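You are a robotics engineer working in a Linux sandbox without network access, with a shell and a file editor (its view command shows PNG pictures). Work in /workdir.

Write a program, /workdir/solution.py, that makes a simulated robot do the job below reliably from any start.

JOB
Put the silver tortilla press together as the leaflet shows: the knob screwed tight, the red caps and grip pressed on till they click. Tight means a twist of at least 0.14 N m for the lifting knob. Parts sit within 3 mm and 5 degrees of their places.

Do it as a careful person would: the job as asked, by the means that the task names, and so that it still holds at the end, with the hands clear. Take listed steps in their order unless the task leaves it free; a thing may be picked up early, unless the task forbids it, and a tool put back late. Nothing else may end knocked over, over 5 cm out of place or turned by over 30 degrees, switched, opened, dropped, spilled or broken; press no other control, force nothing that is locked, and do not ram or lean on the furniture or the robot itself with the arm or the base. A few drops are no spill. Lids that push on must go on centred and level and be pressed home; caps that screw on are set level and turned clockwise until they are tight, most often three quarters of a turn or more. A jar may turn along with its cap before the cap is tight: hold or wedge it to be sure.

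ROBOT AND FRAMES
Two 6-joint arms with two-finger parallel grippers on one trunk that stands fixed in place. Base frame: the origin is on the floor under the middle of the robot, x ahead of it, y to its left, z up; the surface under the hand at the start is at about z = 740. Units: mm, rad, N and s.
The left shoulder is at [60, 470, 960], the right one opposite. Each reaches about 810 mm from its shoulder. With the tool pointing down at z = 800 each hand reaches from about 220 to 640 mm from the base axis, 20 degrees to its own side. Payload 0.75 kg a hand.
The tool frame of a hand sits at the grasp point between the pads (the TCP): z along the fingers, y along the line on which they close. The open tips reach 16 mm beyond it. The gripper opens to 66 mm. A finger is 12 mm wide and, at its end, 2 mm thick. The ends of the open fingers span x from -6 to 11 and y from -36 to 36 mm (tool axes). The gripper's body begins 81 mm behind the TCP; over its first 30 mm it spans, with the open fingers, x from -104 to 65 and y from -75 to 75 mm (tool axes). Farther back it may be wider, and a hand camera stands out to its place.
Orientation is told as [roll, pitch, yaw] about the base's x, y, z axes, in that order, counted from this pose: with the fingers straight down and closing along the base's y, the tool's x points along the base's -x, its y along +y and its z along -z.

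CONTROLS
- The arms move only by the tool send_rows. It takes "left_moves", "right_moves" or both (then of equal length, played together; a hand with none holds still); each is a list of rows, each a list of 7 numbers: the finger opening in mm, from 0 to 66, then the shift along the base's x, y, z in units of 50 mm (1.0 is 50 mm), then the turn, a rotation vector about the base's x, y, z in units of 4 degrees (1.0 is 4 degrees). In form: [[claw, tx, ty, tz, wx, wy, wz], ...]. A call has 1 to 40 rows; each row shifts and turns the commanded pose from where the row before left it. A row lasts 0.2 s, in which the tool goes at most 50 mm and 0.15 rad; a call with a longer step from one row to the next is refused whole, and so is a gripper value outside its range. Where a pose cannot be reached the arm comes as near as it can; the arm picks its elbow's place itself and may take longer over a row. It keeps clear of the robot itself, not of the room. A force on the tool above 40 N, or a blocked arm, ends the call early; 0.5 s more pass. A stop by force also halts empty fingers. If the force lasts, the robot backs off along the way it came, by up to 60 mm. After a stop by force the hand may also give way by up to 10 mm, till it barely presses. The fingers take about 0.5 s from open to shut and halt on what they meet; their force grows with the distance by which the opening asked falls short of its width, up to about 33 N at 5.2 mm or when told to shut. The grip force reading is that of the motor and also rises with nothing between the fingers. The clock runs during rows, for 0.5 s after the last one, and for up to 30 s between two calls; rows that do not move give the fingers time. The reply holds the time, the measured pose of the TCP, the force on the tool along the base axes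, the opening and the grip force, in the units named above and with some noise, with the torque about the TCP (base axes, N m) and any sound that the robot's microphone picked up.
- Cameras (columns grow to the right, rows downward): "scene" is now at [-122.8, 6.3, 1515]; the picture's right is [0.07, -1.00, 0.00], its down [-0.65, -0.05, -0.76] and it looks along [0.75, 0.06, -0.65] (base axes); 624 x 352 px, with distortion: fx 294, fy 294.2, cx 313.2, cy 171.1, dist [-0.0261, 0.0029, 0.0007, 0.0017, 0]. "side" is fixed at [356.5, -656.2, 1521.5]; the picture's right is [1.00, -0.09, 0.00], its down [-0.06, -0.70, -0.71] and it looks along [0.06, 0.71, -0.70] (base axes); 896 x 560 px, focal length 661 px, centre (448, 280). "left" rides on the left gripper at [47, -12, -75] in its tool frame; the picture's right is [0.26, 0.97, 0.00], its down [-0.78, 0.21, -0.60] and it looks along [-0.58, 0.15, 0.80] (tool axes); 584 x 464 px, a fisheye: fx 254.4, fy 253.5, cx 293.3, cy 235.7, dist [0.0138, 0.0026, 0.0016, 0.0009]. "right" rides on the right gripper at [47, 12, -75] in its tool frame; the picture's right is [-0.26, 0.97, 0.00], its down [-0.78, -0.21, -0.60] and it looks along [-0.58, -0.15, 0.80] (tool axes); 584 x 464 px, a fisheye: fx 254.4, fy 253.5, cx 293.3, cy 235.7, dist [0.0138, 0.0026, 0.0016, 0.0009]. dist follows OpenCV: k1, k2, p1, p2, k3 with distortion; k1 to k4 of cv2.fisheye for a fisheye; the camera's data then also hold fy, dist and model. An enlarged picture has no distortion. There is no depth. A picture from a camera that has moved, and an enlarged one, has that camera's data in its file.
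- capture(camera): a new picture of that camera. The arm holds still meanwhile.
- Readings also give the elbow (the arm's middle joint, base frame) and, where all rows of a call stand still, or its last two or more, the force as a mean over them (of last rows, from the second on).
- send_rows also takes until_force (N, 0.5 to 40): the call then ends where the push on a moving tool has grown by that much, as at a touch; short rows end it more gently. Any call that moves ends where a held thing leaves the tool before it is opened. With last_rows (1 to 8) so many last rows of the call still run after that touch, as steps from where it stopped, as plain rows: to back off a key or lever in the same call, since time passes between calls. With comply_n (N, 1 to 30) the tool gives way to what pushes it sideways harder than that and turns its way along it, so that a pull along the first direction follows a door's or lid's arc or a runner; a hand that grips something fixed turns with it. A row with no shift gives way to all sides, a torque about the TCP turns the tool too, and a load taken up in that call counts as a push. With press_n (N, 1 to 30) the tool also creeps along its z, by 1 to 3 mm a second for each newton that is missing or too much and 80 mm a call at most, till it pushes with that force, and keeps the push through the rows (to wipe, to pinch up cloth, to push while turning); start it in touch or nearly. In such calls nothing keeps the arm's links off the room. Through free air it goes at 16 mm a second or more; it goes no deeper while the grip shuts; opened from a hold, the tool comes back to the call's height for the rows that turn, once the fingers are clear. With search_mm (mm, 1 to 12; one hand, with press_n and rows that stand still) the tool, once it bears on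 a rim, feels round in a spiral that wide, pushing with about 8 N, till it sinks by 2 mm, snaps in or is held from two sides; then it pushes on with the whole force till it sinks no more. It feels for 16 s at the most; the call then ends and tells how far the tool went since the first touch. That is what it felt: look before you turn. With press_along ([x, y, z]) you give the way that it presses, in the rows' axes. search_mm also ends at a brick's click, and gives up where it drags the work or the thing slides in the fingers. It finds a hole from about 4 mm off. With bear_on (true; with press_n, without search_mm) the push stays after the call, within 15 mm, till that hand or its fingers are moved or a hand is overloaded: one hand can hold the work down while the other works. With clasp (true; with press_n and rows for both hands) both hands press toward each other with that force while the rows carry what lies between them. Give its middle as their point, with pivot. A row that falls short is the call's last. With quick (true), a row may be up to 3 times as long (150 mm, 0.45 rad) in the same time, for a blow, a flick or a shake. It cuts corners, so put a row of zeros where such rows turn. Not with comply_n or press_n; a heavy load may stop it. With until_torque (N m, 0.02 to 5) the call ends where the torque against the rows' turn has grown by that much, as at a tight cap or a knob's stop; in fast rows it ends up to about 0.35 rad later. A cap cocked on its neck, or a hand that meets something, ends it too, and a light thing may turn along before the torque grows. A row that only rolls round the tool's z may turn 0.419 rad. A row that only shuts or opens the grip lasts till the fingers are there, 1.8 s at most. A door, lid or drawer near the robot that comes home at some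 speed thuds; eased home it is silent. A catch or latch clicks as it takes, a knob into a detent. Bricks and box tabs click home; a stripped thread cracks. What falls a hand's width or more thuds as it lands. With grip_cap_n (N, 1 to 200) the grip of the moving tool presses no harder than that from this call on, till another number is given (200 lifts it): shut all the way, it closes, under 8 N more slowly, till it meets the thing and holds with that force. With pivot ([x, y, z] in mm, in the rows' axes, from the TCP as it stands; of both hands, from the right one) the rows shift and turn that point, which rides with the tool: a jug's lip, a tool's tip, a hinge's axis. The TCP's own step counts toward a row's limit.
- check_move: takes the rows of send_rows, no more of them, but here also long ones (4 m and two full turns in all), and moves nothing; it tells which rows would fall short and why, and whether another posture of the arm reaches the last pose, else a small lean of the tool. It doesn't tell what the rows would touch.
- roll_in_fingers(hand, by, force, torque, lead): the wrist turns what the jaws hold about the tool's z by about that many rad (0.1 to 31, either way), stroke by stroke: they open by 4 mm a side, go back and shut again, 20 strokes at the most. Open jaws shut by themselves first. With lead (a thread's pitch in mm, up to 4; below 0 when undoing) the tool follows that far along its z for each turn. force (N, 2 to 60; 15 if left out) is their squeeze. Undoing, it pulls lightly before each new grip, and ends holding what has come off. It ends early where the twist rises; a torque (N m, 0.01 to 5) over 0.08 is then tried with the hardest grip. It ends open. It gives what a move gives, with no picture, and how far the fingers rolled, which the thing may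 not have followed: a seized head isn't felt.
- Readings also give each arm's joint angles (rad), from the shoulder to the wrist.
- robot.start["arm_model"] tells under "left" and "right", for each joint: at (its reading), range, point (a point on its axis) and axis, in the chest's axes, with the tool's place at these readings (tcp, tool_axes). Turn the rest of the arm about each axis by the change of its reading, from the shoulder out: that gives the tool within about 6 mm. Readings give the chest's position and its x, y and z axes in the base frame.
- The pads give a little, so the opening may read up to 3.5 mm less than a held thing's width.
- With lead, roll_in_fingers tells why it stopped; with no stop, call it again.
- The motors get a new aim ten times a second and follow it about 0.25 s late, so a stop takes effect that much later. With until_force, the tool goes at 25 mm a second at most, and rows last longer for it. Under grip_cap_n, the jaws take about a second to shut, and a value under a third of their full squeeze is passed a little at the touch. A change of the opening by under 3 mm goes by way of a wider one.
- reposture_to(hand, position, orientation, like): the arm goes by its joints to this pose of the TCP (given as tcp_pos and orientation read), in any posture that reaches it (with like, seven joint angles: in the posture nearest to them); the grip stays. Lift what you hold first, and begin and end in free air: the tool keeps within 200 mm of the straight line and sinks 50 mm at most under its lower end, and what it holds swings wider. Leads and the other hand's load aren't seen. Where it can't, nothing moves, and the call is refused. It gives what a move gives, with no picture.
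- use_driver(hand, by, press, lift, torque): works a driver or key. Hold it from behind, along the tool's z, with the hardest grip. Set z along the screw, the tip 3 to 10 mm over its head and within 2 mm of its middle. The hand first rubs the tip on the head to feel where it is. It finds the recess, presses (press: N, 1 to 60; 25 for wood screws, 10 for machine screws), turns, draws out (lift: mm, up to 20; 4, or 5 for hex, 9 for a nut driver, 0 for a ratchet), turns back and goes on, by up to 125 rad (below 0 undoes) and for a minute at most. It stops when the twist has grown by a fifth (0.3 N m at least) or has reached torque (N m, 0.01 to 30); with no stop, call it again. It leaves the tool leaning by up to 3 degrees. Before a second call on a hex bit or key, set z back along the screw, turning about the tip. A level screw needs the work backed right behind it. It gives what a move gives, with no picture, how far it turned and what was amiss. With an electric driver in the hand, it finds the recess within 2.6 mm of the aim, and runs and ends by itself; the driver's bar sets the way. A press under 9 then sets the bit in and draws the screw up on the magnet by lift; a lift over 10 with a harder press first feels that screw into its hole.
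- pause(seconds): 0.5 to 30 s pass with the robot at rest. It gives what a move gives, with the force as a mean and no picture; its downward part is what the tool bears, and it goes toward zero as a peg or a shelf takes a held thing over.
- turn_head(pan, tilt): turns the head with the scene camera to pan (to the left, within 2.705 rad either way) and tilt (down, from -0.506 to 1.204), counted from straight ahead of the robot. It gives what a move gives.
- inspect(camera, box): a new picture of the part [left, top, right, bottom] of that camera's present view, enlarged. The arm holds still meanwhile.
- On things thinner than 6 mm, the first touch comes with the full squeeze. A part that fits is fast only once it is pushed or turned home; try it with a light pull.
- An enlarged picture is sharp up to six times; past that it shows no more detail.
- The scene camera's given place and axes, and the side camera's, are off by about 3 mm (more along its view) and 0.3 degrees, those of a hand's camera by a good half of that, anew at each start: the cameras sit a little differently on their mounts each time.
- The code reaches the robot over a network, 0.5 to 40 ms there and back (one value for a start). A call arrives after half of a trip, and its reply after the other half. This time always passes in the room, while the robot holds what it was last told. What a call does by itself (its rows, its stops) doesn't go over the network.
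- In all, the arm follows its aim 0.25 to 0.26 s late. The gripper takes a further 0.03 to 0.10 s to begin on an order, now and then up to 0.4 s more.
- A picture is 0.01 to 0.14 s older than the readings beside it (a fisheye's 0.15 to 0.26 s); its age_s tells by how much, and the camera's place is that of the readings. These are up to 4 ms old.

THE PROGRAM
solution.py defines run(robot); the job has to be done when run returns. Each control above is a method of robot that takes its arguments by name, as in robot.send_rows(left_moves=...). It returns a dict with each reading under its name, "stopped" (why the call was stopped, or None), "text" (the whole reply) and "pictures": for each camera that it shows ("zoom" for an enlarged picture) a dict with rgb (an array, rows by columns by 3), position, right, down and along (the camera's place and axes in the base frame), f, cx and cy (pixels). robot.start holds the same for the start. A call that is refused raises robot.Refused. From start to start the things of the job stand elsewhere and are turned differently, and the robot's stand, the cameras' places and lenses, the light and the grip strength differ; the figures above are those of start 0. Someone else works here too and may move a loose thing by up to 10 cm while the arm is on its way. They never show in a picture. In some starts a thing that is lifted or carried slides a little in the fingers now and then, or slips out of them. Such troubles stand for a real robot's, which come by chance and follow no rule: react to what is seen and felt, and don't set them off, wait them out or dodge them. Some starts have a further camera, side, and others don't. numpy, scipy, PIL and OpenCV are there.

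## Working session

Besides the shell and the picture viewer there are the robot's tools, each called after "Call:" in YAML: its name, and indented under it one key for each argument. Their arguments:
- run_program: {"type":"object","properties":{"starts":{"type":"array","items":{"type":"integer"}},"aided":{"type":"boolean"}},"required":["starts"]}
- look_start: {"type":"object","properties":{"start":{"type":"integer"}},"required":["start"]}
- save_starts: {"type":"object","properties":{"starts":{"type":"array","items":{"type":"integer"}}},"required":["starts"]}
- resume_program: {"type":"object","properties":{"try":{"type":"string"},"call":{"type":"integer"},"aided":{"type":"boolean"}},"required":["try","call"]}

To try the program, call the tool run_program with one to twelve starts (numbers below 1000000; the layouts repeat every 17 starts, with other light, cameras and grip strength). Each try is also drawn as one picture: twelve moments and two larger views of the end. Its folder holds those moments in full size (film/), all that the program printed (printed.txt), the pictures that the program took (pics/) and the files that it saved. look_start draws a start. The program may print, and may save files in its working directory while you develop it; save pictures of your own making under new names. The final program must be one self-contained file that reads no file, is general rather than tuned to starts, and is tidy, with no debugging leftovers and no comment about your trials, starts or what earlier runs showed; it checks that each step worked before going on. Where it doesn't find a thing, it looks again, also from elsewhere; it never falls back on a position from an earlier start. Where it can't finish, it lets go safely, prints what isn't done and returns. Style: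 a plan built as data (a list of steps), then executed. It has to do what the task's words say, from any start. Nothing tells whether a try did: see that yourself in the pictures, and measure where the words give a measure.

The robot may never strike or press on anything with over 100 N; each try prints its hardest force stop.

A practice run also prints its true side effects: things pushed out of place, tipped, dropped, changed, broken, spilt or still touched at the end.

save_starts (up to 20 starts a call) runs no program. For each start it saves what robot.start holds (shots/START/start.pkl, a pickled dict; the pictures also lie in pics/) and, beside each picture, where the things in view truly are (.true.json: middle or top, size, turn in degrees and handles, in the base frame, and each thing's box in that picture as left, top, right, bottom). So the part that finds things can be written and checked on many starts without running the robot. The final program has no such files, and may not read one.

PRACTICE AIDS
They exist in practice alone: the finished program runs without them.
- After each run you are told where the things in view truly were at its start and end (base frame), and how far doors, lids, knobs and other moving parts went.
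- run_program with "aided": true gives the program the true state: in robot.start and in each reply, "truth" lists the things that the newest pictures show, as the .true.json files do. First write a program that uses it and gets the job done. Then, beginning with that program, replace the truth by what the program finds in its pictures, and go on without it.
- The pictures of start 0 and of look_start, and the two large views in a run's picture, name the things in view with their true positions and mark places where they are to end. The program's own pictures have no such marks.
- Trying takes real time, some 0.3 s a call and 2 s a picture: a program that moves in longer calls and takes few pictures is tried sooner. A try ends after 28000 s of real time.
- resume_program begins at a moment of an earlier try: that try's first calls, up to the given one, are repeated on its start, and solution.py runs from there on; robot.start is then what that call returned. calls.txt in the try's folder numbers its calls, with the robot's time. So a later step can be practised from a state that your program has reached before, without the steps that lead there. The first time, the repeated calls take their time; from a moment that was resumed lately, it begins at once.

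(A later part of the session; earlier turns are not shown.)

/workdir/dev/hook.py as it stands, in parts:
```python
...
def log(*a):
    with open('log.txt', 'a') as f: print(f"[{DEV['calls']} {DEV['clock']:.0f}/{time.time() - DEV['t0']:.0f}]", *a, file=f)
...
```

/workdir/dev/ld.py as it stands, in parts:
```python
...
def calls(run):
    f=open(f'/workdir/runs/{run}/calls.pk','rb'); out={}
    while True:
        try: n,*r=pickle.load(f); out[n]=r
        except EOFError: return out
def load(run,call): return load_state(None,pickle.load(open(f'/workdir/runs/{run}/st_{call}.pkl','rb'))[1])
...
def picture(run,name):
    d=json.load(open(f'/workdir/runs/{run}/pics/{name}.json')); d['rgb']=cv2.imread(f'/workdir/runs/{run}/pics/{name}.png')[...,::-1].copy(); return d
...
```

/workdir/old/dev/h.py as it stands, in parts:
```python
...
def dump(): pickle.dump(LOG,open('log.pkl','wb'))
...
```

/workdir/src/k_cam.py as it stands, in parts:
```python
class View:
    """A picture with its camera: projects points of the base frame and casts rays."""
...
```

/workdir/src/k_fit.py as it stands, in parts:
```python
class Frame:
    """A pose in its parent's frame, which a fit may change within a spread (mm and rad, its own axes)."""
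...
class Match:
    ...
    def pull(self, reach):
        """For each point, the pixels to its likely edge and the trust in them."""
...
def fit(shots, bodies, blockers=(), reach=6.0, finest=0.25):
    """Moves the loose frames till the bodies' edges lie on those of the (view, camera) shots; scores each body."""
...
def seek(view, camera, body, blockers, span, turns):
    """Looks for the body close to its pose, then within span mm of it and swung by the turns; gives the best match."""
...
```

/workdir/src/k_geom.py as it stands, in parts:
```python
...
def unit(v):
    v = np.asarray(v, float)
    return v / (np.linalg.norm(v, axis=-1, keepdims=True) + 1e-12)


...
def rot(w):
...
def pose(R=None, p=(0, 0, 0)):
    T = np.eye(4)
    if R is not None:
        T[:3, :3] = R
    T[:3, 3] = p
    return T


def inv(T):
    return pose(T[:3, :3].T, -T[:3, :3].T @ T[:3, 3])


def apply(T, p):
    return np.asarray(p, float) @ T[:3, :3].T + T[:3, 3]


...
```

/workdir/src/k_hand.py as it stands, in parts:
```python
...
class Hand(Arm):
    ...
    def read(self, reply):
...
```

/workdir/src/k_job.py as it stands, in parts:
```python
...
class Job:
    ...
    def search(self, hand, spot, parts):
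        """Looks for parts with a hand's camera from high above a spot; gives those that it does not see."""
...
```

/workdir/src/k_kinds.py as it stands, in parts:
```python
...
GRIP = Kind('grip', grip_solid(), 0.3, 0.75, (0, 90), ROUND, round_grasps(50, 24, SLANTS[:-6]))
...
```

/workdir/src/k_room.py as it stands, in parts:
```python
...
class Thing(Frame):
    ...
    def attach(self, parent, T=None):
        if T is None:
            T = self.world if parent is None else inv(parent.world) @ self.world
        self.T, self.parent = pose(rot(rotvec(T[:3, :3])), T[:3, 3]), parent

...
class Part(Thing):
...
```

```bash
cd /workdir; cat > dev/t28.py <<'E'
exec(open('/workdir/dev/ld.py').read())
import re,glob
out=[]
for f in sorted(glob.glob('/workdir/runs/04[2-9]_*/log.txt')):
    run=f.split('/')[-2]; L=open(f).read().split('\n')
    if not any(re.search(r' take \w+ grip \(.* t(8\d|9\d)\)',l) for l in L): continue
    C=calls(run)
    pics={s:dict(zip([n for n,c in C.items() if c[0]=='capture' and c[1]['camera']==s],sorted([os.path.basename(p)[:-4] for p in glob.glob(f'/workdir/runs/{run}/pics/*_{s}.png')],key=lambda x:int(x.split('_')[0]))[1:])) for s in('left','right')}
    for i,l in enumerate(L):
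        m=re.search(r' take (\w+) grip \((-?\d+),(-?\d+),(\d+) y(-?\d+) t(\d+)\) s(-?\d+)',l)
        if not m or int(m.group(4))>776 or not 80<int(m.group(6))<100: continue
        side=m.group(1); x,y,z,yaw,tilt,sl=map(int,m.groups()[1:])
        T=pose(rot(Z*np.radians(yaw))@rot(Y*np.radians(tilt)),(x,y,z))
        for k,l2 in enumerate(L[i+1:i+3]):
            if ' look ' not in l2 or ' ok ' not in l2: break
            c=int(l2.split()[0][1:]); pic=picture(run,pics[side][c]); view=View(pic); cam=Frame(view.T)
            body=Part(GRIP); fr=Frame(pose(None,apply(T,GRIP.solid.centre)),(8.,.05)); body.attach(fr,inv(fr.T)@T)
            mt=seek(view,cam,body,[],32,[0*Z,0.1*Z,-0.1*Z])
            if mt is None or mt.body.score<0.4: continue
            W=mt.body.world
            if run=='046_start73' and c>827: W=W@pose(rot(X*np.pi),78*Z)
            out.append((run,c,k,sl,pic,W))
pickle.dump(out,open('/tmp/grips.pk','wb')); print(len(out))
E
python dev/t28.py; cat > dev/t29.py <<'E'
exec(open('/workdir/dev/ld.py').read())
out=pickle.load(open('/tmp/grips.pk','rb'))
def trial(view,T):
    centre=Frame(pose(None,apply(T,GRIP.solid.centre)),(6.0,0.06)); body=Frame(inv(centre.T)@T,parent=centre,solid=GRIP.solid)
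    m=fit([(view,Frame(view.T))],[body],[],2.0,0.25)[0]
    ends=np.abs(m.local[:,2]-39)>31
    gap,trust,_,sigma,top=m.pull(0.25)
    return body.score,top[ends].mean(),np.abs(m.pull(1.5)[0][ends]).mean()/m.scale
for run,c,k,sl,pic,T in out:
    view=View(pic); a=trial(view,T); b=trial(view,T@pose(rot(X*np.pi),78*Z))
    print(run,c,k,sl,'cos %.2f'%(unit(view.T[:3,3]-apply(T,39*Z))@T[:3,2]),' '.join(f'{x:.2f}/{y:.2f}' for x,y in zip(a,b)), '<<<' if a[1]<b[1]+0.08 else '')
E
python dev/t29.py
```

```text
68
043_start8 31 0 -60 cos 0.73 0.72/0.81 0.63/0.65 0.65/0.73 <<<
043_start8 48 0 -60 cos 0.76 0.90/0.88 0.92/0.89 0.17/0.22 <<<
043_start8 51 1 -60 cos 0.83 0.83/0.84 0.87/0.82 0.15/0.19 <<<
043_start8 78 0 -60 cos 0.74 0.89/0.87 0.91/0.87 0.17/0.23 <<<
043_start8 82 1 -60 cos 0.83 0.84/0.85 0.88/0.83 0.15/0.19 <<<
044_start34 903 0 90 cos -0.20 0.92/0.87 0.95/0.88 0.13/0.22 <<<
044_start34 907 1 90 cos -0.35 0.93/0.83 0.96/0.89 0.10/0.15 <<<
044_start36 906 0 90 cos -0.28 0.87/0.84 0.85/0.86 0.26/0.23 <<<
044_start36 909 1 90 cos -0.31 0.84/0.82 0.83/0.90 0.19/0.13 <<<
044_start37 931 0 90 cos -0.27 0.90/0.73 0.92/0.54 0.14/1.25 
044_start37 934 1 90 cos -0.40 0.74/0.85 0.59/0.88 1.29/0.14 <<<
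044_start45 851 0 115 cos -0.56 0.90/0.84 0.91/0.81 0.13/0.26 
044_start45 855 1 115 cos -0.69 0.85/0.79 0.87/0.76 0.15/0.24 
044_start47 750 0 90 cos -0.15 0.90/0.82 0.92/0.81 0.14/0.29 
044_start47 753 1 90 cos -0.35 0.92/0.80 0.95/0.89 0.06/0.14 <<<
044_start49 1063 0 90 cos -0.15 0.91/0.83 0.94/0.82 0.11/0.28 
044_start49 1070 1 90 cos -0.37 0.90/0.71 0.93/0.51 0.08/0.95 
044_start50 1135 0 90 cos -0.33 0.77/0.87 0.56/0.89 1.13/0.23 <<<
044_start50 1140 1 90 cos -0.29 0.86/0.84 0.89/0.86 0.12/0.18 <<<
045_start52 921 0 90 cos -0.19 0.93/0.85 0.96/0.87 0.09/0.22 
045_start52 925 1 90 cos -0.35 0.92/0.81 0.96/0.89 0.05/0.15 <<<
045_start56 837 0 90 cos -0.30 0.93/0.87 0.97/0.89 0.06/0.23 
045_start56 841 1 90 cos -0.37 0.90/0.83 0.96/0.89 0.06/0.15 <<<
045_start58 900 0 90 cos -0.28 0.93/0.87 0.97/0.88 0.06/0.24 
045_start58 904 1 90 cos -0.38 0.91/0.84 0.95/0.85 0.07/0.19 
045_start59 57 0 115 cos -0.62 0.81/0.66 0.73/0.61 0.46/0.76 
045_start59 63 1 115 cos -0.74 0.77/0.65 0.67/0.60 0.46/0.58 <<<
045_start59 122 0 -90 cos 0.40 0.87/0.71 0.89/0.69 0.23/0.30 
045_start59 127 1 -90 cos 0.48 0.83/0.62 0.88/0.63 0.16/0.25 
045_start59 1005 0 90 cos -0.18 0.91/0.83 0.94/0.84 0.12/0.26 
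045_start59 1008 1 90 cos -0.35 0.77/0.80 0.59/0.86 0.80/0.16 <<<
046_start67 1028 0 90 cos -0.20 0.85/0.88 0.90/0.87 0.17/0.21 <<<
046_start67 1032 1 90 cos -0.38 0.86/0.81 0.93/0.90 0.09/0.12 <<<
046_start68 899 0 90 cos -0.16 0.91/0.84 0.95/0.84 0.11/0.26 
046_start68 902 1 90 cos -0.35 0.91/0.80 0.95/0.88 0.06/0.15 <<<
046_start69 142 0 -90 cos 0.36 0.83/0.71 0.77/0.74 0.37/0.38 <<<
046_start69 147 1 -90 cos 0.46 0.83/0.65 0.85/0.63 0.18/0.35 
046_start69 899 0 90 cos -0.18 0.91/0.83 0.94/0.84 0.11/0.25 
046_start69 903 1 90 cos -0.36 0.91/0.80 0.95/0.89 0.05/0.13 <<<
046_start70 941 0 90 cos -0.17 0.92/0.85 0.94/0.85 0.12/0.23 
046_start70 944 1 90 cos -0.36 0.91/0.80 0.94/0.88 0.08/0.13 <<<
046_start73 826 0 90 cos -0.29 0.90/0.84 0.94/0.87 0.13/0.25 <<<
046_start73 835 0 90 cos 0.29 0.86/0.84 0.78/0.89 0.32/0.18 <<<
046_start73 839 1 90 cos 0.43 0.79/0.63 0.75/0.53 0.27/1.07 
046_start73 1005 0 90 cos 0.31 0.92/0.79 0.94/0.62 0.08/1.17 
046_start73 1010 1 90 cos 0.49 0.72/0.71 0.50/0.52 1.33/1.13 <<<
046_start73 1136 0 90 cos 0.30 0.92/0.88 0.94/0.89 0.07/0.18 <<<
046_start73 1140 1 90 cos 0.50 0.72/0.72 0.51/0.55 1.28/1.47 <<<
046_start73 1308 0 90 cos 0.28 0.92/0.88 0.94/0.89 0.09/0.18 <<<
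046_start73 1312 1 90 cos 0.51 0.72/0.71 0.51/0.53 1.38/0.47 <<<
046_start73 1476 0 90 cos 0.33 0.92/0.72 0.95/0.53 0.07/1.58 
046_start73 1480 1 90 cos 0.53 0.71/0.76 0.51/0.64 1.29/1.19 <<<
046_start73 1588 0 90 cos 0.29 0.92/0.88 0.95/0.90 0.08/0.17 <<<
046_start73 1592 1 90 cos 0.50 0.72/0.71 0.51/0.54 1.20/1.30 <<<
046_start73 1701 0 90 cos 0.29 0.77/0.88 0.57/0.88 1.21/0.20 <<<
046_start73 1704 1 90 cos 0.49 0.72/0.72 0.52/0.53 1.26/1.15 <<<
046_start73 1876 0 90 cos 0.32 0.92/0.71 0.95/0.52 0.06/1.67 
046_start73 1880 1 90 cos 0.52 0.72/0.82 0.51/0.80 1.22/0.20 <<<
046_start73 2060 0 90 cos 0.30 0.92/0.88 0.94/0.89 0.07/0.18 <<<
046_start73 2063 1 90 cos 0.51 0.72/0.72 0.50/0.54 1.39/0.73 <<<
046_start75 781 0 90 cos -0.19 0.90/0.88 0.93/0.88 0.13/0.21 <<<
046_start75 785 1 90 cos -0.37 0.92/0.84 0.96/0.91 0.05/0.13 <<<
046_start76 38 0 -60 cos 0.75 0.87/0.86 0.90/0.87 0.18/0.22 <<<
046_start76 41 1 -60 cos 0.83 0.80/0.82 0.85/0.82 0.16/0.17 <<<
046_start76 804 0 75 cos 0.02 0.87/0.74 0.92/0.77 0.17/0.33 
046_start76 807 1 75 cos -0.05 0.87/0.72 0.91/0.69 0.14/0.33 
046_start78 954 0 90 cos -0.16 0.89/0.81 0.92/0.81 0.14/0.28 
046_start78 958 1 90 cos -0.38 0.89/0.81 0.93/0.89 0.07/0.13 <<<
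```

```bash
cd /workdir; python - <<'E'
import glob,re,collections
res=collections.defaultdict(list)
for f in sorted(glob.glob('/workdir/runs/04[4-6]_*/log.txt')):
    step=0; n=0; first=None
    for l in open(f):
        if ' STEP ' in l or 'TROUBLE' in l or ' left;' in l:
            if n and step in (3,4,5,9,10,11): res[step].append(f'{first}/{n}'+'!'*('TROUBLE' in l))
            n=0; first=None
        if ' STEP ' in l: step=int(l.split()[3])
        m=re.search(r'steer \((.*?)\)',l)
        mouth={3:60,9:60,4:11.5,10:11.5,5:11.9,11:35.5}.get(step)
        if m and mouth and float(m[1].split()[2])<mouth+5: n+=1
        m=re.search(r'error \((.*?)\)',l)
        if m and mouth and first is None and n and float(m[1].split()[2])<mouth-3.5: first=n
for k in sorted(res): print(k,' '.join(res[k]))
E
for s in 67 68 69 70 71 72 75 77; do echo == $s; grep TROUBLE runs/046_start$s/log.txt | cut -c1-260; done
```

```text
3 1/1 1/1 1/1 1/1 1/1 1/1 1/1 1/1 1/8! 2/2 1/1 1/1 1/1 1/2 1/1 1/1 1/1 1/1 1/1 1/1 1/4! 1/1 1/1 1/2 1/2 1/1 1/2! 1/1 1/2 2/2 1/1 1/1 1/1 1/1
4 1/1 1/1 1/1 1/1 1/1 1/1 1/1 1/1 1/1 1/1 1/1 None/14! None/14! 1/1! 1/1 1/1 1/1 1/1 1/1 1/1 1/1 1/1 1/1 1/1 1/1 1/1 1/1 1/1 1/1 1/1 1/1 1/1
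5 1/1 1/1 2/2 1/1 1/1 1/1 1/1 1/1 1/1 1/1 1/1 1/1 2/2 1/1 1/1 1/1 1/1 1/1 1/1 1/1 1/1 1/1 1/1 1/1 1/1 2/2 1/1 1/1
9 1/1 1/1 1/1 1/1 1/1 1/1 1/1 1/1 1/1 1/1 1/1 2/3 1/2 1/1 1/4 1/1 1/1 1/1 1/1 2/2 1/2 1/1 1/1 1/1 1/1 2/2
10 1/1 1/1 1/1 1/1 1/1 1/1 1/1 1/1 1/1 1/1 1/1 1/1 1/1 1/1 1/1 1/1 2/2 1/1 1/1 1/1 1/1 1/1 1/1
11 1/1 1/1 3/3 1/1 2/2 1/1 1/1 1/1 1/1 1/1 1/1 1/1 1/1 1/1 1/1 1/1 1/1 1/1 None/14! None/8! None/14! None/14! None/6! None/6! None/14! None/14! 2/2 1/1 1/1 1/1
== 67
[60 145/588] TROUBLE the knob is not where it should be @ bring_near park hop pick take approach look
[262 413/944] TROUBLE the left hand fell short (stopped in row 6 (left hand): the held thing left the tool; the commanded pose is now the measured one) @ bring_near park hop pick slide carry_out
[290 452/1014] TROUBLE the left hand fell short (stopped in row 6 (left hand): the held thing left the tool; the commanded pose is now the measured one) @ bring_near park hop pick slide carry_out
[502 710/1347] TROUBLE the pin is not where it should be @ slip_in insert look look
[870 1246/2079] TROUBLE no hand can put the pin in its place @ slip_in bring fetch
== 68
[88 171/623] TROUBLE the upper plate is not where it should be @ bring_near park hop pick take approach look
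== 69
[115 218/691] TROUBLE the right hand fell short (stopped in row 5 (right hand): the arm was blocked; the commanded pose is now the measured one) @ bring_near park hop put go travel carry_out
== 70
[267 417/936] TROUBLE the lower plate is not where it should be @ lay_plate bring fetch pick take approach look
[399 568/1151] TROUBLE the left hand fell short (stopped in row 10 (left hand): the held thing left the tool; the commanded pose is now the measured one) @ slip_in bring come_in go travel carry_out
== 71
[259 392/928] TROUBLE the pin is not where it should be @ slip_in bring fetch pick take approach look
[386 560/1169] TROUBLE the pin has slid too far in the fingers @ slip_in insert check_hold
[959 1368/2274] TROUBLE no hand can put the grip in its place @ press_on bring fetch
[965 1381/2288] TROUBLE no hand can put the grip in its place @ press_on bring fetch
== 72
[477 682/1342] TROUBLE the pin has slid out of its hinge @ press_on bring come_in call_other back_up
== 75
[192 337/917] TROUBLE the lower plate is no longer in the fingers @ lay_plate bring fetch pick look
== 77
[347 493/1025] TROUBLE the left hand fell short (stopped in row 6 (left hand): the held thing left the tool; the commanded pose is now the measured one) @ slip_in bring fetch pick slide carry_out
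```

Call:
save_starts:
  starts: [5000,5001,5002,5003,5004,5005,5006,5007,5008,5009,5010,5011,5012,5013,5014,5015,5016,5017,5018,5019]

```text
shots/5000: start.pkl, pics/000_scene.true.json, pics/000_right.true.json, pics/000_left.true.json, pics/000_side.true.json
shots/5001: start.pkl, pics/000_scene.true.json, pics/000_right.true.json, pics/000_left.true.json, pics/000_side.true.json
shots/5002: start.pkl, pics/000_scene.true.json, pics/000_right.true.json, pics/000_left.true.json, pics/000_side.true.json
shots/5003: start.pkl, pics/000_scene.true.json, pics/000_right.true.json, pics/000_left.true.json, pics/000_side.true.json
shots/5004: start.pkl, pics/000_scene.true.json, pics/000_right.true.json, pics/000_left.true.json, pics/000_side.true.json
shots/5005: start.pkl, pics/000_scene.true.json, pics/000_right.true.json, pics/000_left.true.json, pics/000_side.true.json
shots/5006: start.pkl, pics/000_scene.true.json, pics/000_right.true.json, pics/000_left.true.json, pics/000_side.true.json
shots/5007: start.pkl, pics/000_scene.true.json, pics/000_right.true.json, pics/000_left.true.json, pics/000_side.true.json
shots/5008: start.pkl, pics/000_scene.true.json, pics/000_right.true.json, pics/000_left.true.json, pics/000_side.true.json
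shots/5009: start.pkl, pics/000_scene.true.json, pics/000_right.true.json, pics/000_left.true.json, pics/000_side.true.json
shots/5010: start.pkl, pics/000_scene.true.json, pics/000_right.true.json, pics/000_left.true.json, pics/000_side.true.json
shots/5011: start.pkl, pics/000_scene.true.json, pics/000_right.true.json, pics/000_left.true.json, pics/000_side.true.json
shots/5012: start.pkl, pics/000_scene.true.json, pics/000_right.true.json, pics/000_left.true.json, pics/000_side.true.json
shots/5013: start.pkl, pics/000_scene.true.json, pics/000_right.true.json, pics/000_left.true.json, pics/000_side.true.json
shots/5014: start.pkl, pics/000_scene.true.json, pics/000_right.true.json, pics/000_left.true.json, pics/000_side.true.json
shots/5015: start.pkl, pics/000_scene.true.json, pics/000_right.true.json, pics/000_left.true.json, pics/000_side.true.json
shots/5016: start.pkl, pics/000_scene.true.json, pics/000_right.true.json, pics/000_left.true.json, pics/000_side.true.json
shots/5017: start.pkl, pics/000_scene.true.json, pics/000_right.true.json, pics/000_left.true.json, pics/000_side.true.json
shots/5018: start.pkl, pics/000_scene.true.json, pics/000_right.true.json, pics/000_left.true.json, pics/000_side.true.json
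shots/5019: start.pkl, pics/000_scene.true.json, pics/000_right.true.json, pics/000_left.true.json, pics/000_side.true.json
```

```bash
cd /workdir; ls; wc -l src/*; cat src/k_cam.py; cat src/k_find.py
```

```text
__pycache__
dev
old
ov
pics
runs
shots
solution.py
src
start0
   147 src/k_arm.py
    92 src/k_cam.py
   208 src/k_find.py
   228 src/k_fit.py
    76 src/k_geom.py
   181 src/k_hand.py
   137 src/k_haul.py
   321 src/k_job.py
    61 src/k_kin.py
    72 src/k_kinds.py
   124 src/k_look.py
    90 src/k_parts.py
   288 src/k_plan.py
   175 src/k_room.py
   163 src/k_solid.py
   517 src/k_steps.py
  2880 total
class View:
    """A picture with its camera: projects points of the base frame and casts rays."""

    def __init__(self, pic):
        self.rgb = pic['rgb']
        self.height, self.width = self.rgb.shape[:2]
        u, _, vt = np.linalg.svd(np.column_stack([pic['right'], pic['down'], pic['along']]))
        self.T = pose(u @ vt, pic['position'])
        self.f = vec(pic['f'], pic.get('fy', pic['f']))
        self.c = vec(pic['cx'], pic['cy']) - 0.5
        self.model = pic.get('model') if pic.get('dist') is not None else None
        self.dist = np.array(pic['dist'], float) if self.model else None
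        self.levels = {}

    def level(self, n, tone='any'):
        """The picture halved n times, as colours with the dark tones spread or as the strength of one tone."""
        if (n, tone) not in self.levels:
            if n:
                image = cv2.pyrDown(self.level(n - 1, tone))
            elif tone == 'red':
                c = self.level(0)
                image = 1.5 * np.clip(c[..., 0] - np.maximum(c[..., 1], c[..., 2]), 0, 90)
            elif tone == 'dark':
                image = -1.5 * self.level(0).max(-1)
            else:
                image = 16 * np.sqrt(cv2.GaussianBlur(self.rgb.astype(np.float32), (0, 0), 0.8) + 8)
            self.levels[n, tone] = image
        return self.levels[n, tone]

    def edge_maps(self, n, tone):
        """For sixteen directions of an edge's normal, how much each pixel of a level looks like such an edge."""
        if ('edges', n, tone) not in self.levels:
            image = self.level(n, tone)
            gx, gy = (np.atleast_3d(cv2.Sobel(image, -1, k, 1 - k) / 8) for k in (1, 0))
            slopes = [np.cos(a) * gx + np.sin(a) * gy for a in np.arange(16, dtype=np.float32) * np.float32(np.pi / 8)]
            sizes = [np.linalg.norm(g, axis=-1) for g in slopes[:8]]
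            maps = []
            for k, slope in enumerate(slopes):
                clean = np.maximum(sizes[k % 8] - 1.2 * sizes[(k + 4) % 8], 0) ** 2
                clean *= tone == 'any' or slope[..., 0] < 0
                edge = clean / (clean + (25.0 if tone == 'any' else 100.0))
                maps.append(cv2.GaussianBlur(edge, (0, 0), 0.8) - 0.8 * cv2.GaussianBlur(edge, (0, 0), 5))
            self.levels['edges', n, tone] = np.array(maps)
        return self.levels['edges', n, tone]

    def pixels(self, q):
        """Pixels of points given in the camera's frame."""
        if self.model == 'fisheye':
            r = np.hypot(q[..., 0], q[..., 1]) + 1e-9
            t = np.arctan2(r, q[..., 2])
            k, t2 = self.dist, t * t
            xy = q[..., :2] * (t * (1 + t2 * (k[0] + t2 * (k[1] + t2 * (k[2] + t2 * k[3])))) / r)[..., None]
        else:
            xy = q[..., :2] / np.maximum(q[..., 2:], 1e-3)
            if self.model:
                k1, k2, p1, p2, k3 = self.dist
                x, y = xy[..., 0], xy[..., 1]
                r2 = np.minimum(x * x + y * y, 4.0)
                g = 1 + r2 * (k1 + r2 * (k2 + r2 * k3))
                xy = np.stack([x * g + 2 * p1 * x * y + p2 * (r2 + 2 * x * x),
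                               y * g + p1 * (r2 + 2 * y * y) + 2 * p2 * x * y], -1)
        return xy * self.f + self.c

    def project(self, p):
        return self.pixels(apply(inv(self.T), p))

    def rays(self, uv):
        xy = (np.asarray(uv, float) - self.c) / self.f
        if self.model == 'fisheye':
            td = np.linalg.norm(xy, axis=-1, keepdims=True) + 1e-9
            k, t = self.dist, td
            for _ in range(6):
                t2 = t * t
                t = td / (1 + t2 * (k[0] + t2 * (k[1] + t2 * (k[2] + t2 * k[3]))))
            q = np.concatenate([xy / td * np.sin(t), np.cos(t)], -1)
        else:
            q = np.concatenate([xy, np.ones(xy.shape[:-1] + (1,))], -1)
            for _ in range(6 if self.model else 0):
                q[..., :2] += xy - (self.pixels(q) - self.c) / self.f
        return unit(q) @ self.T[:3, :3].T

    def on_level(self, uv, z):
        d = self.rays(uv)
        return self.T[:3, 3] + d * ((z - self.T[2, 3]) / d[..., 2])[..., None]

    def inside(self, uv, margin=0):
        lit = self.model != 'fisheye' or np.linalg.norm(uv - self.c, axis=-1) < self.width / 2 - 6 - margin
        return lit & (uv >= margin).all(-1) & (uv <= vec(self.width, self.height) - 1 - margin).all(-1)

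    def sample(self, image, uv):
        uv = uv.astype(np.float32)
        return cv2.remap(image, uv[..., 0], uv[..., 1], cv2.INTER_LINEAR, borderMode=cv2.BORDER_REPLICATE)
def find_board(view):
    """The pose of the blue board in a picture of the whole bench, or None."""
    c = view.level(0)
    blue = (c[..., 2] - c[..., 0] > 22) & (c[..., 2] > c[..., 1])
    count, labels, stats, _ = cv2.connectedComponentsWithStats(blue.astype(np.uint8))
    if count < 2:
        return None
    uv = np.argwhere(labels == 1 + stats[1:, 4].argmax())[:, ::-1]
    middle, size, angle = cv2.minAreaRect(view.on_level(uv, BOARD_TOP)[:, :2].astype(np.float32))
    if abs(min(size) - 335) < 30 and abs(max(size) - 785) < 40:
        yaw = np.radians(angle + 90 * (size[0] > size[1]))
        board = Frame(pose(rot(Z * wrap(2 * yaw) / 2), (*middle, 0)), (10, 10, 0, 0, 0, 0.03), solid=BOARD)
        fit([(view, Frame(view.T))], [board], reach=8.0, finest=2.5)
        return board.T


def riding(body, riders):
    """Copies of the parts that ride on a part, placed on a trial frame of it."""
    return [Frame(T, parent=body, solid=solid) for T, solid in riders]


def peaks(view, kind, stands, places, blockers, riders, level, count, spacing):
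    """The poses, out of the stands at the places, whose edges fit the picture best; each with its score."""
    camera = Frame(view.T)
    places = places[view.inside(view.project(places), 3)]
    cells = np.unique((places[:, :2] - places[:, :2].min(0, initial=1e4)) // 260, axis=0, return_inverse=True)[1].ravel()
    scores = np.zeros((len(stands), len(places)))
    for cell in set(cells):
        some = places[cells == cell]
        middle = some.mean(0)
        for row, T in zip(scores, stands):
            body = Frame(shifted(T, middle), solid=kind.solid)
            row[cells == cell] = sweep_scores(view, camera, body, blockers + riding(body, riders), some - middle, level,
                                              100 if spacing else 160)
    found = []
    while len(found) < count and scores.max(initial=0) > 0.03:
        i, j = np.unravel_index(scores.argmax(), scores.shape)
        found.append((scores[i, j], shifted(stands[i], places[j])))
        if spacing:
            scores[:, np.linalg.norm(places - places[j], axis=1) < spacing] = 0
        else:
            scores[[k for k, T in enumerate(stands) if norm(T[:3, :3] - stands[i][:3, :3]) < 0.5]] = 0
    return found


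def toned(view, camera, solid, T, blockers):
    """The share of a red, dark or grey piece at T that shows its tone in the picture."""
    if solid.tone == 'any':
        return 1.0
    middle = solid.centre * Z
    core = middle + (solid.edges[:, :3] - middle) * np.resize((0.3, 0.55, 0.8), len(solid.edges))[:, None]
    for other in blockers:
        back = inv(other.world)
        core = core[~other.solid.hides(apply(back @ T, core), apply(back, camera.world[:3, 3]))]
    if len(core) < 10:
        return 0.0

    def values(tone, points):
        return view.sample(view.level(0, tone), view.pixels(apply(inv(camera.world) @ T, points))[None])[0]

    if solid.tone == 'red':
        return (values('red', core) > 40).mean()
    shows = values('any', core) @ (-1, 0, 1) < 28
    if solid.tone == 'dark':
        shows &= values('dark', core) > np.percentile(values('dark', 3.2 * core - 2.2 * middle), 25) + 40
    return shows.mean()


def upside_down(view, cap):
    """Whether the end that a cap shows to the camera is the other one than its pose has there; its mouth is darker."""
    M = inv(view.T) @ cap.world
    eye = apply(inv(M), np.zeros(3))
    height = 0.0 if eye[2] < 9 else cap.solid.high[2]
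    if abs(unit(eye - height * Z)[2]) < 0.38:
        return False
    disc = grid(X, Y, 8, 1.0)
    r = np.linalg.norm(disc, axis=1)
    red = view.sample(view.level(0)[..., 0], view.pixels(apply(M, disc + height * Z))[None])[0]
    return (np.percentile(red[r < 5.5], 12) < 0.87 * np.median(red[(r > 6) & (r < 8.5)])) == (height > 0)


def turned_over(part):
    """The pose of a round part with its ends swapped."""
    return part.T @ pose(rot(X * np.pi), part.solid.high[2] * Z)


def examine(view, room, part, guess, hidden_by=()):
    """The part's best resting pose near a guess, as a frame with its score."""
    kind, camera, middle = part.kind, Frame(view.T), apply(guess, part.solid.centre)
    others = [p for p in room.parts if p.found and p is not part and not p.rides_on(part)]
    blockers, riders = others + [room.sockets, room.board, *hidden_by], room.riders(part)
    scale = view.f[0] / norm(middle - view.T[:3, 3])
    level = int(np.clip(np.log2(np.clip(kind.solid.radius / 30, 1.1, 2.6) * scale) + 0.5, 0, 2))
    places = middle + grid(X, Y, 14 + 0.15 * kind.solid.radius, 1.3 * 2 ** level / scale)
    stands = kind.stands(np.clip(400 / kind.solid.radius, 4, 20))
    starts = []
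    for z in sorted(set(room.on_floor(places)[:, 2])):
        level_places = places * (1, 1, 0) + z * Z
        fits = np.sign(z - TABLE - 6) * room.inward(level_places) > (-4 if z > TABLE or kind is BASE else 4)
        starts += peaks(view, kind, stands, level_places[fits], blockers, riders, level, 3, 0)
    tipped = [room.settled(kind, T) for _, T in sorted(starts, key=lambda start: -start[0])[:2] if kind is not BASE]
    for T in [T for T in tipped if T is not None] + [guess]:
        centre = apply(T, kind.solid.centre)
        starts += peaks(view, kind, [shifted(T, -centre)], places - middle + centre, blockers, riders, level, 1, 0)
    found = [Frame(guess, solid=kind.solid)]
    for _, T in starts:
        T = room.standing(T) if kind is BASE else T
        centre = Frame(pose(None, apply(T, kind.solid.centre)), (5, 5, 0.7, 0.02, 0.02, 0.15))
        body = Frame(inv(centre.T) @ T, parent=centre, solid=kind.solid)
        fit([(view, camera)], [body], blockers + riding(body, riders), 2 * 2 ** level / scale, 0.5 / scale)
        body.T, body.parent = body.world, None
        p = part.points(body.T)
        beside = others if room.in_holder(kind, body.T) else others + [room.sockets]
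        buried = [other.solid.depth(apply(inv(other.world), p)) > -1 for other in beside]
        buried.append((room.inward(p) > 3.5) & (p[:, 2] < BOARD_TOP - 5))
        shown = body.count / (visible_edges(view, camera, body, [])[3].sum() + 1)
        body.score *= toned(view, camera, kind.patch, body.T, blockers) ** 2 * (np.any(buried, 0).mean() < 0.08)
        body.score *= 1.0 if kind is BASE else min(1.0, shown / 0.45)
        found.append(body)
    in_holder = found[-1].score > 0.55 and room.in_holder(kind, found[-1].T)
    best = found[-1] if in_holder else max(found, key=lambda b: b.score * b.count ** 0.4)
    best.score += 0.15 * in_holder
    if kind is CAP and upside_down(view, best):
        best.T = turned_over(best)
    return best


def candidates(views, room, part):
    """Where in wide pictures the part may be, likeliest first."""
    kind, found = part.kind, []
    stands = kind.stands({LEVER: 6, PIN: 15, BASE: 12, UPPER: 12}.get(kind, 30), (0,) if kind in (CAP, KNOB) else None)
    for view in views:
        scale = view.f[0] / max(view.T[2, 3] - TABLE, 100) / 1.25
        level = int(np.clip(np.log2(2.5 * scale) + 0.5, 0, 2))
        places = room.places(1.3 * 2 ** level / scale)
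        places = places[view.inside(view.project(places), 3)]
        for back, solid in room.obstacles(part, room.trunk):
            p = apply(back, places + 15 * Z)
            places = places[(solid.depth(p) < -2.5) & ~solid.hides(p, apply(back, view.T[:3, 3]), -2.0)]
        found += peaks(view, kind, stands, places, [], room.riders(part), level, 4, 24 + 0.3 * kind.solid.radius)
    found = [T for _, T in sorted(found, key=lambda x: -x[0])]
    return [T for i, T in enumerate(found) if all(norm(apply(T - S, kind.solid.centre)) > 12 for S in found[:i])][:8]


class Head:
    """The head's camera, which finds the board and the parts on the bench."""

    def __init__(self, robot, room):
        self.robot, self.room, self.wide, self.tiles = robot, room, None, []

    def view(self, picture):
        view = View(picture)
        view.T = shifted(view.T, self.room.drift)
        return view

    def overlook(self, pan):
        """Takes a picture of the whole bench; tells whether the board is in it."""
        self.robot.turn_head(pan=pan, tilt=0.93)
        self.wide, self.tiles = self.view(self.robot.capture(camera='scene')['pictures']['scene']), []
        board = find_board(self.wide)
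        if board is not None:
            self.room.lay_out(board)
        return board is not None

    def closeup(self, point, size):
        wide = self.wide
        whole = vec(wide.width, wide.height)
        half = whole / wide.height * np.clip(0.5 * size * wide.f[0] / apply(inv(wide.T), point)[2], 30, 120)
        middle = np.clip(wide.project(point), half, whole - half)
        box = np.r_[middle - half, middle + half].astype(int).tolist()
        return self.view(self.robot.inspect(camera='scene', box=box)['pictures']['zoom'])

    def guesses(self, part):
        """The board's holders for the part, then the likeliest places on the whole bench."""
        yield self.room.holders(part.kind)
        if not self.tiles:
            middle = self.room.board.T[:3, 3] + TABLE * Z
            self.tiles = [self.closeup(middle + (x, y, 0), 340) for x in (-220, 60) for y in (-370, 0, 370)]
        for T in candidates(self.tiles, self.room, part):
            yield [T]

    def sighting(self, part, guess):
        """The part's best pose near a guess. It counts for more where the part was, for less where a hand has missed it."""
        best = examine(self.closeup(apply(guess, part.solid.centre), 2.6 * part.solid.radius), self.room, part, guess)
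        middle = apply(best.T, part.solid.centre)
        misses = sum(norm(middle - place) < 20 + 0.2 * part.solid.radius for place in part.missed)
        best.score *= 0.75 ** misses if misses or norm(middle - part.middle) > 10 else 1.2
        return best

    def adopt(self, part, best, share):
        part.found = best.score > share * part.kind.score
        part.seen_close &= norm(apply(best.T, part.solid.centre) - part.middle) < 12
        if part.found and not part.seen_close:
            part.attach(None, best.T)

    def locate(self, parts):
        """Looks for the parts first where they were last seen, then everywhere for those that are not there."""
        sightings = {part: Frame(part.world) for part in parts}
        for part in [p for p in parts if p.middle[2] > TABLE]:
            sightings[part] = self.sighting(part, part.world)
            self.adopt(part, sightings[part], 0.8)
        for part in [p for p in parts if not p.found]:
            best = sightings[part]
            for group in self.guesses(part):
                best = max([best] + [self.sighting(part, T) for T in group], key=lambda b: b.score)
                if best.score > part.kind.score:
                    break
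            self.adopt(part, best, 0.65)
```

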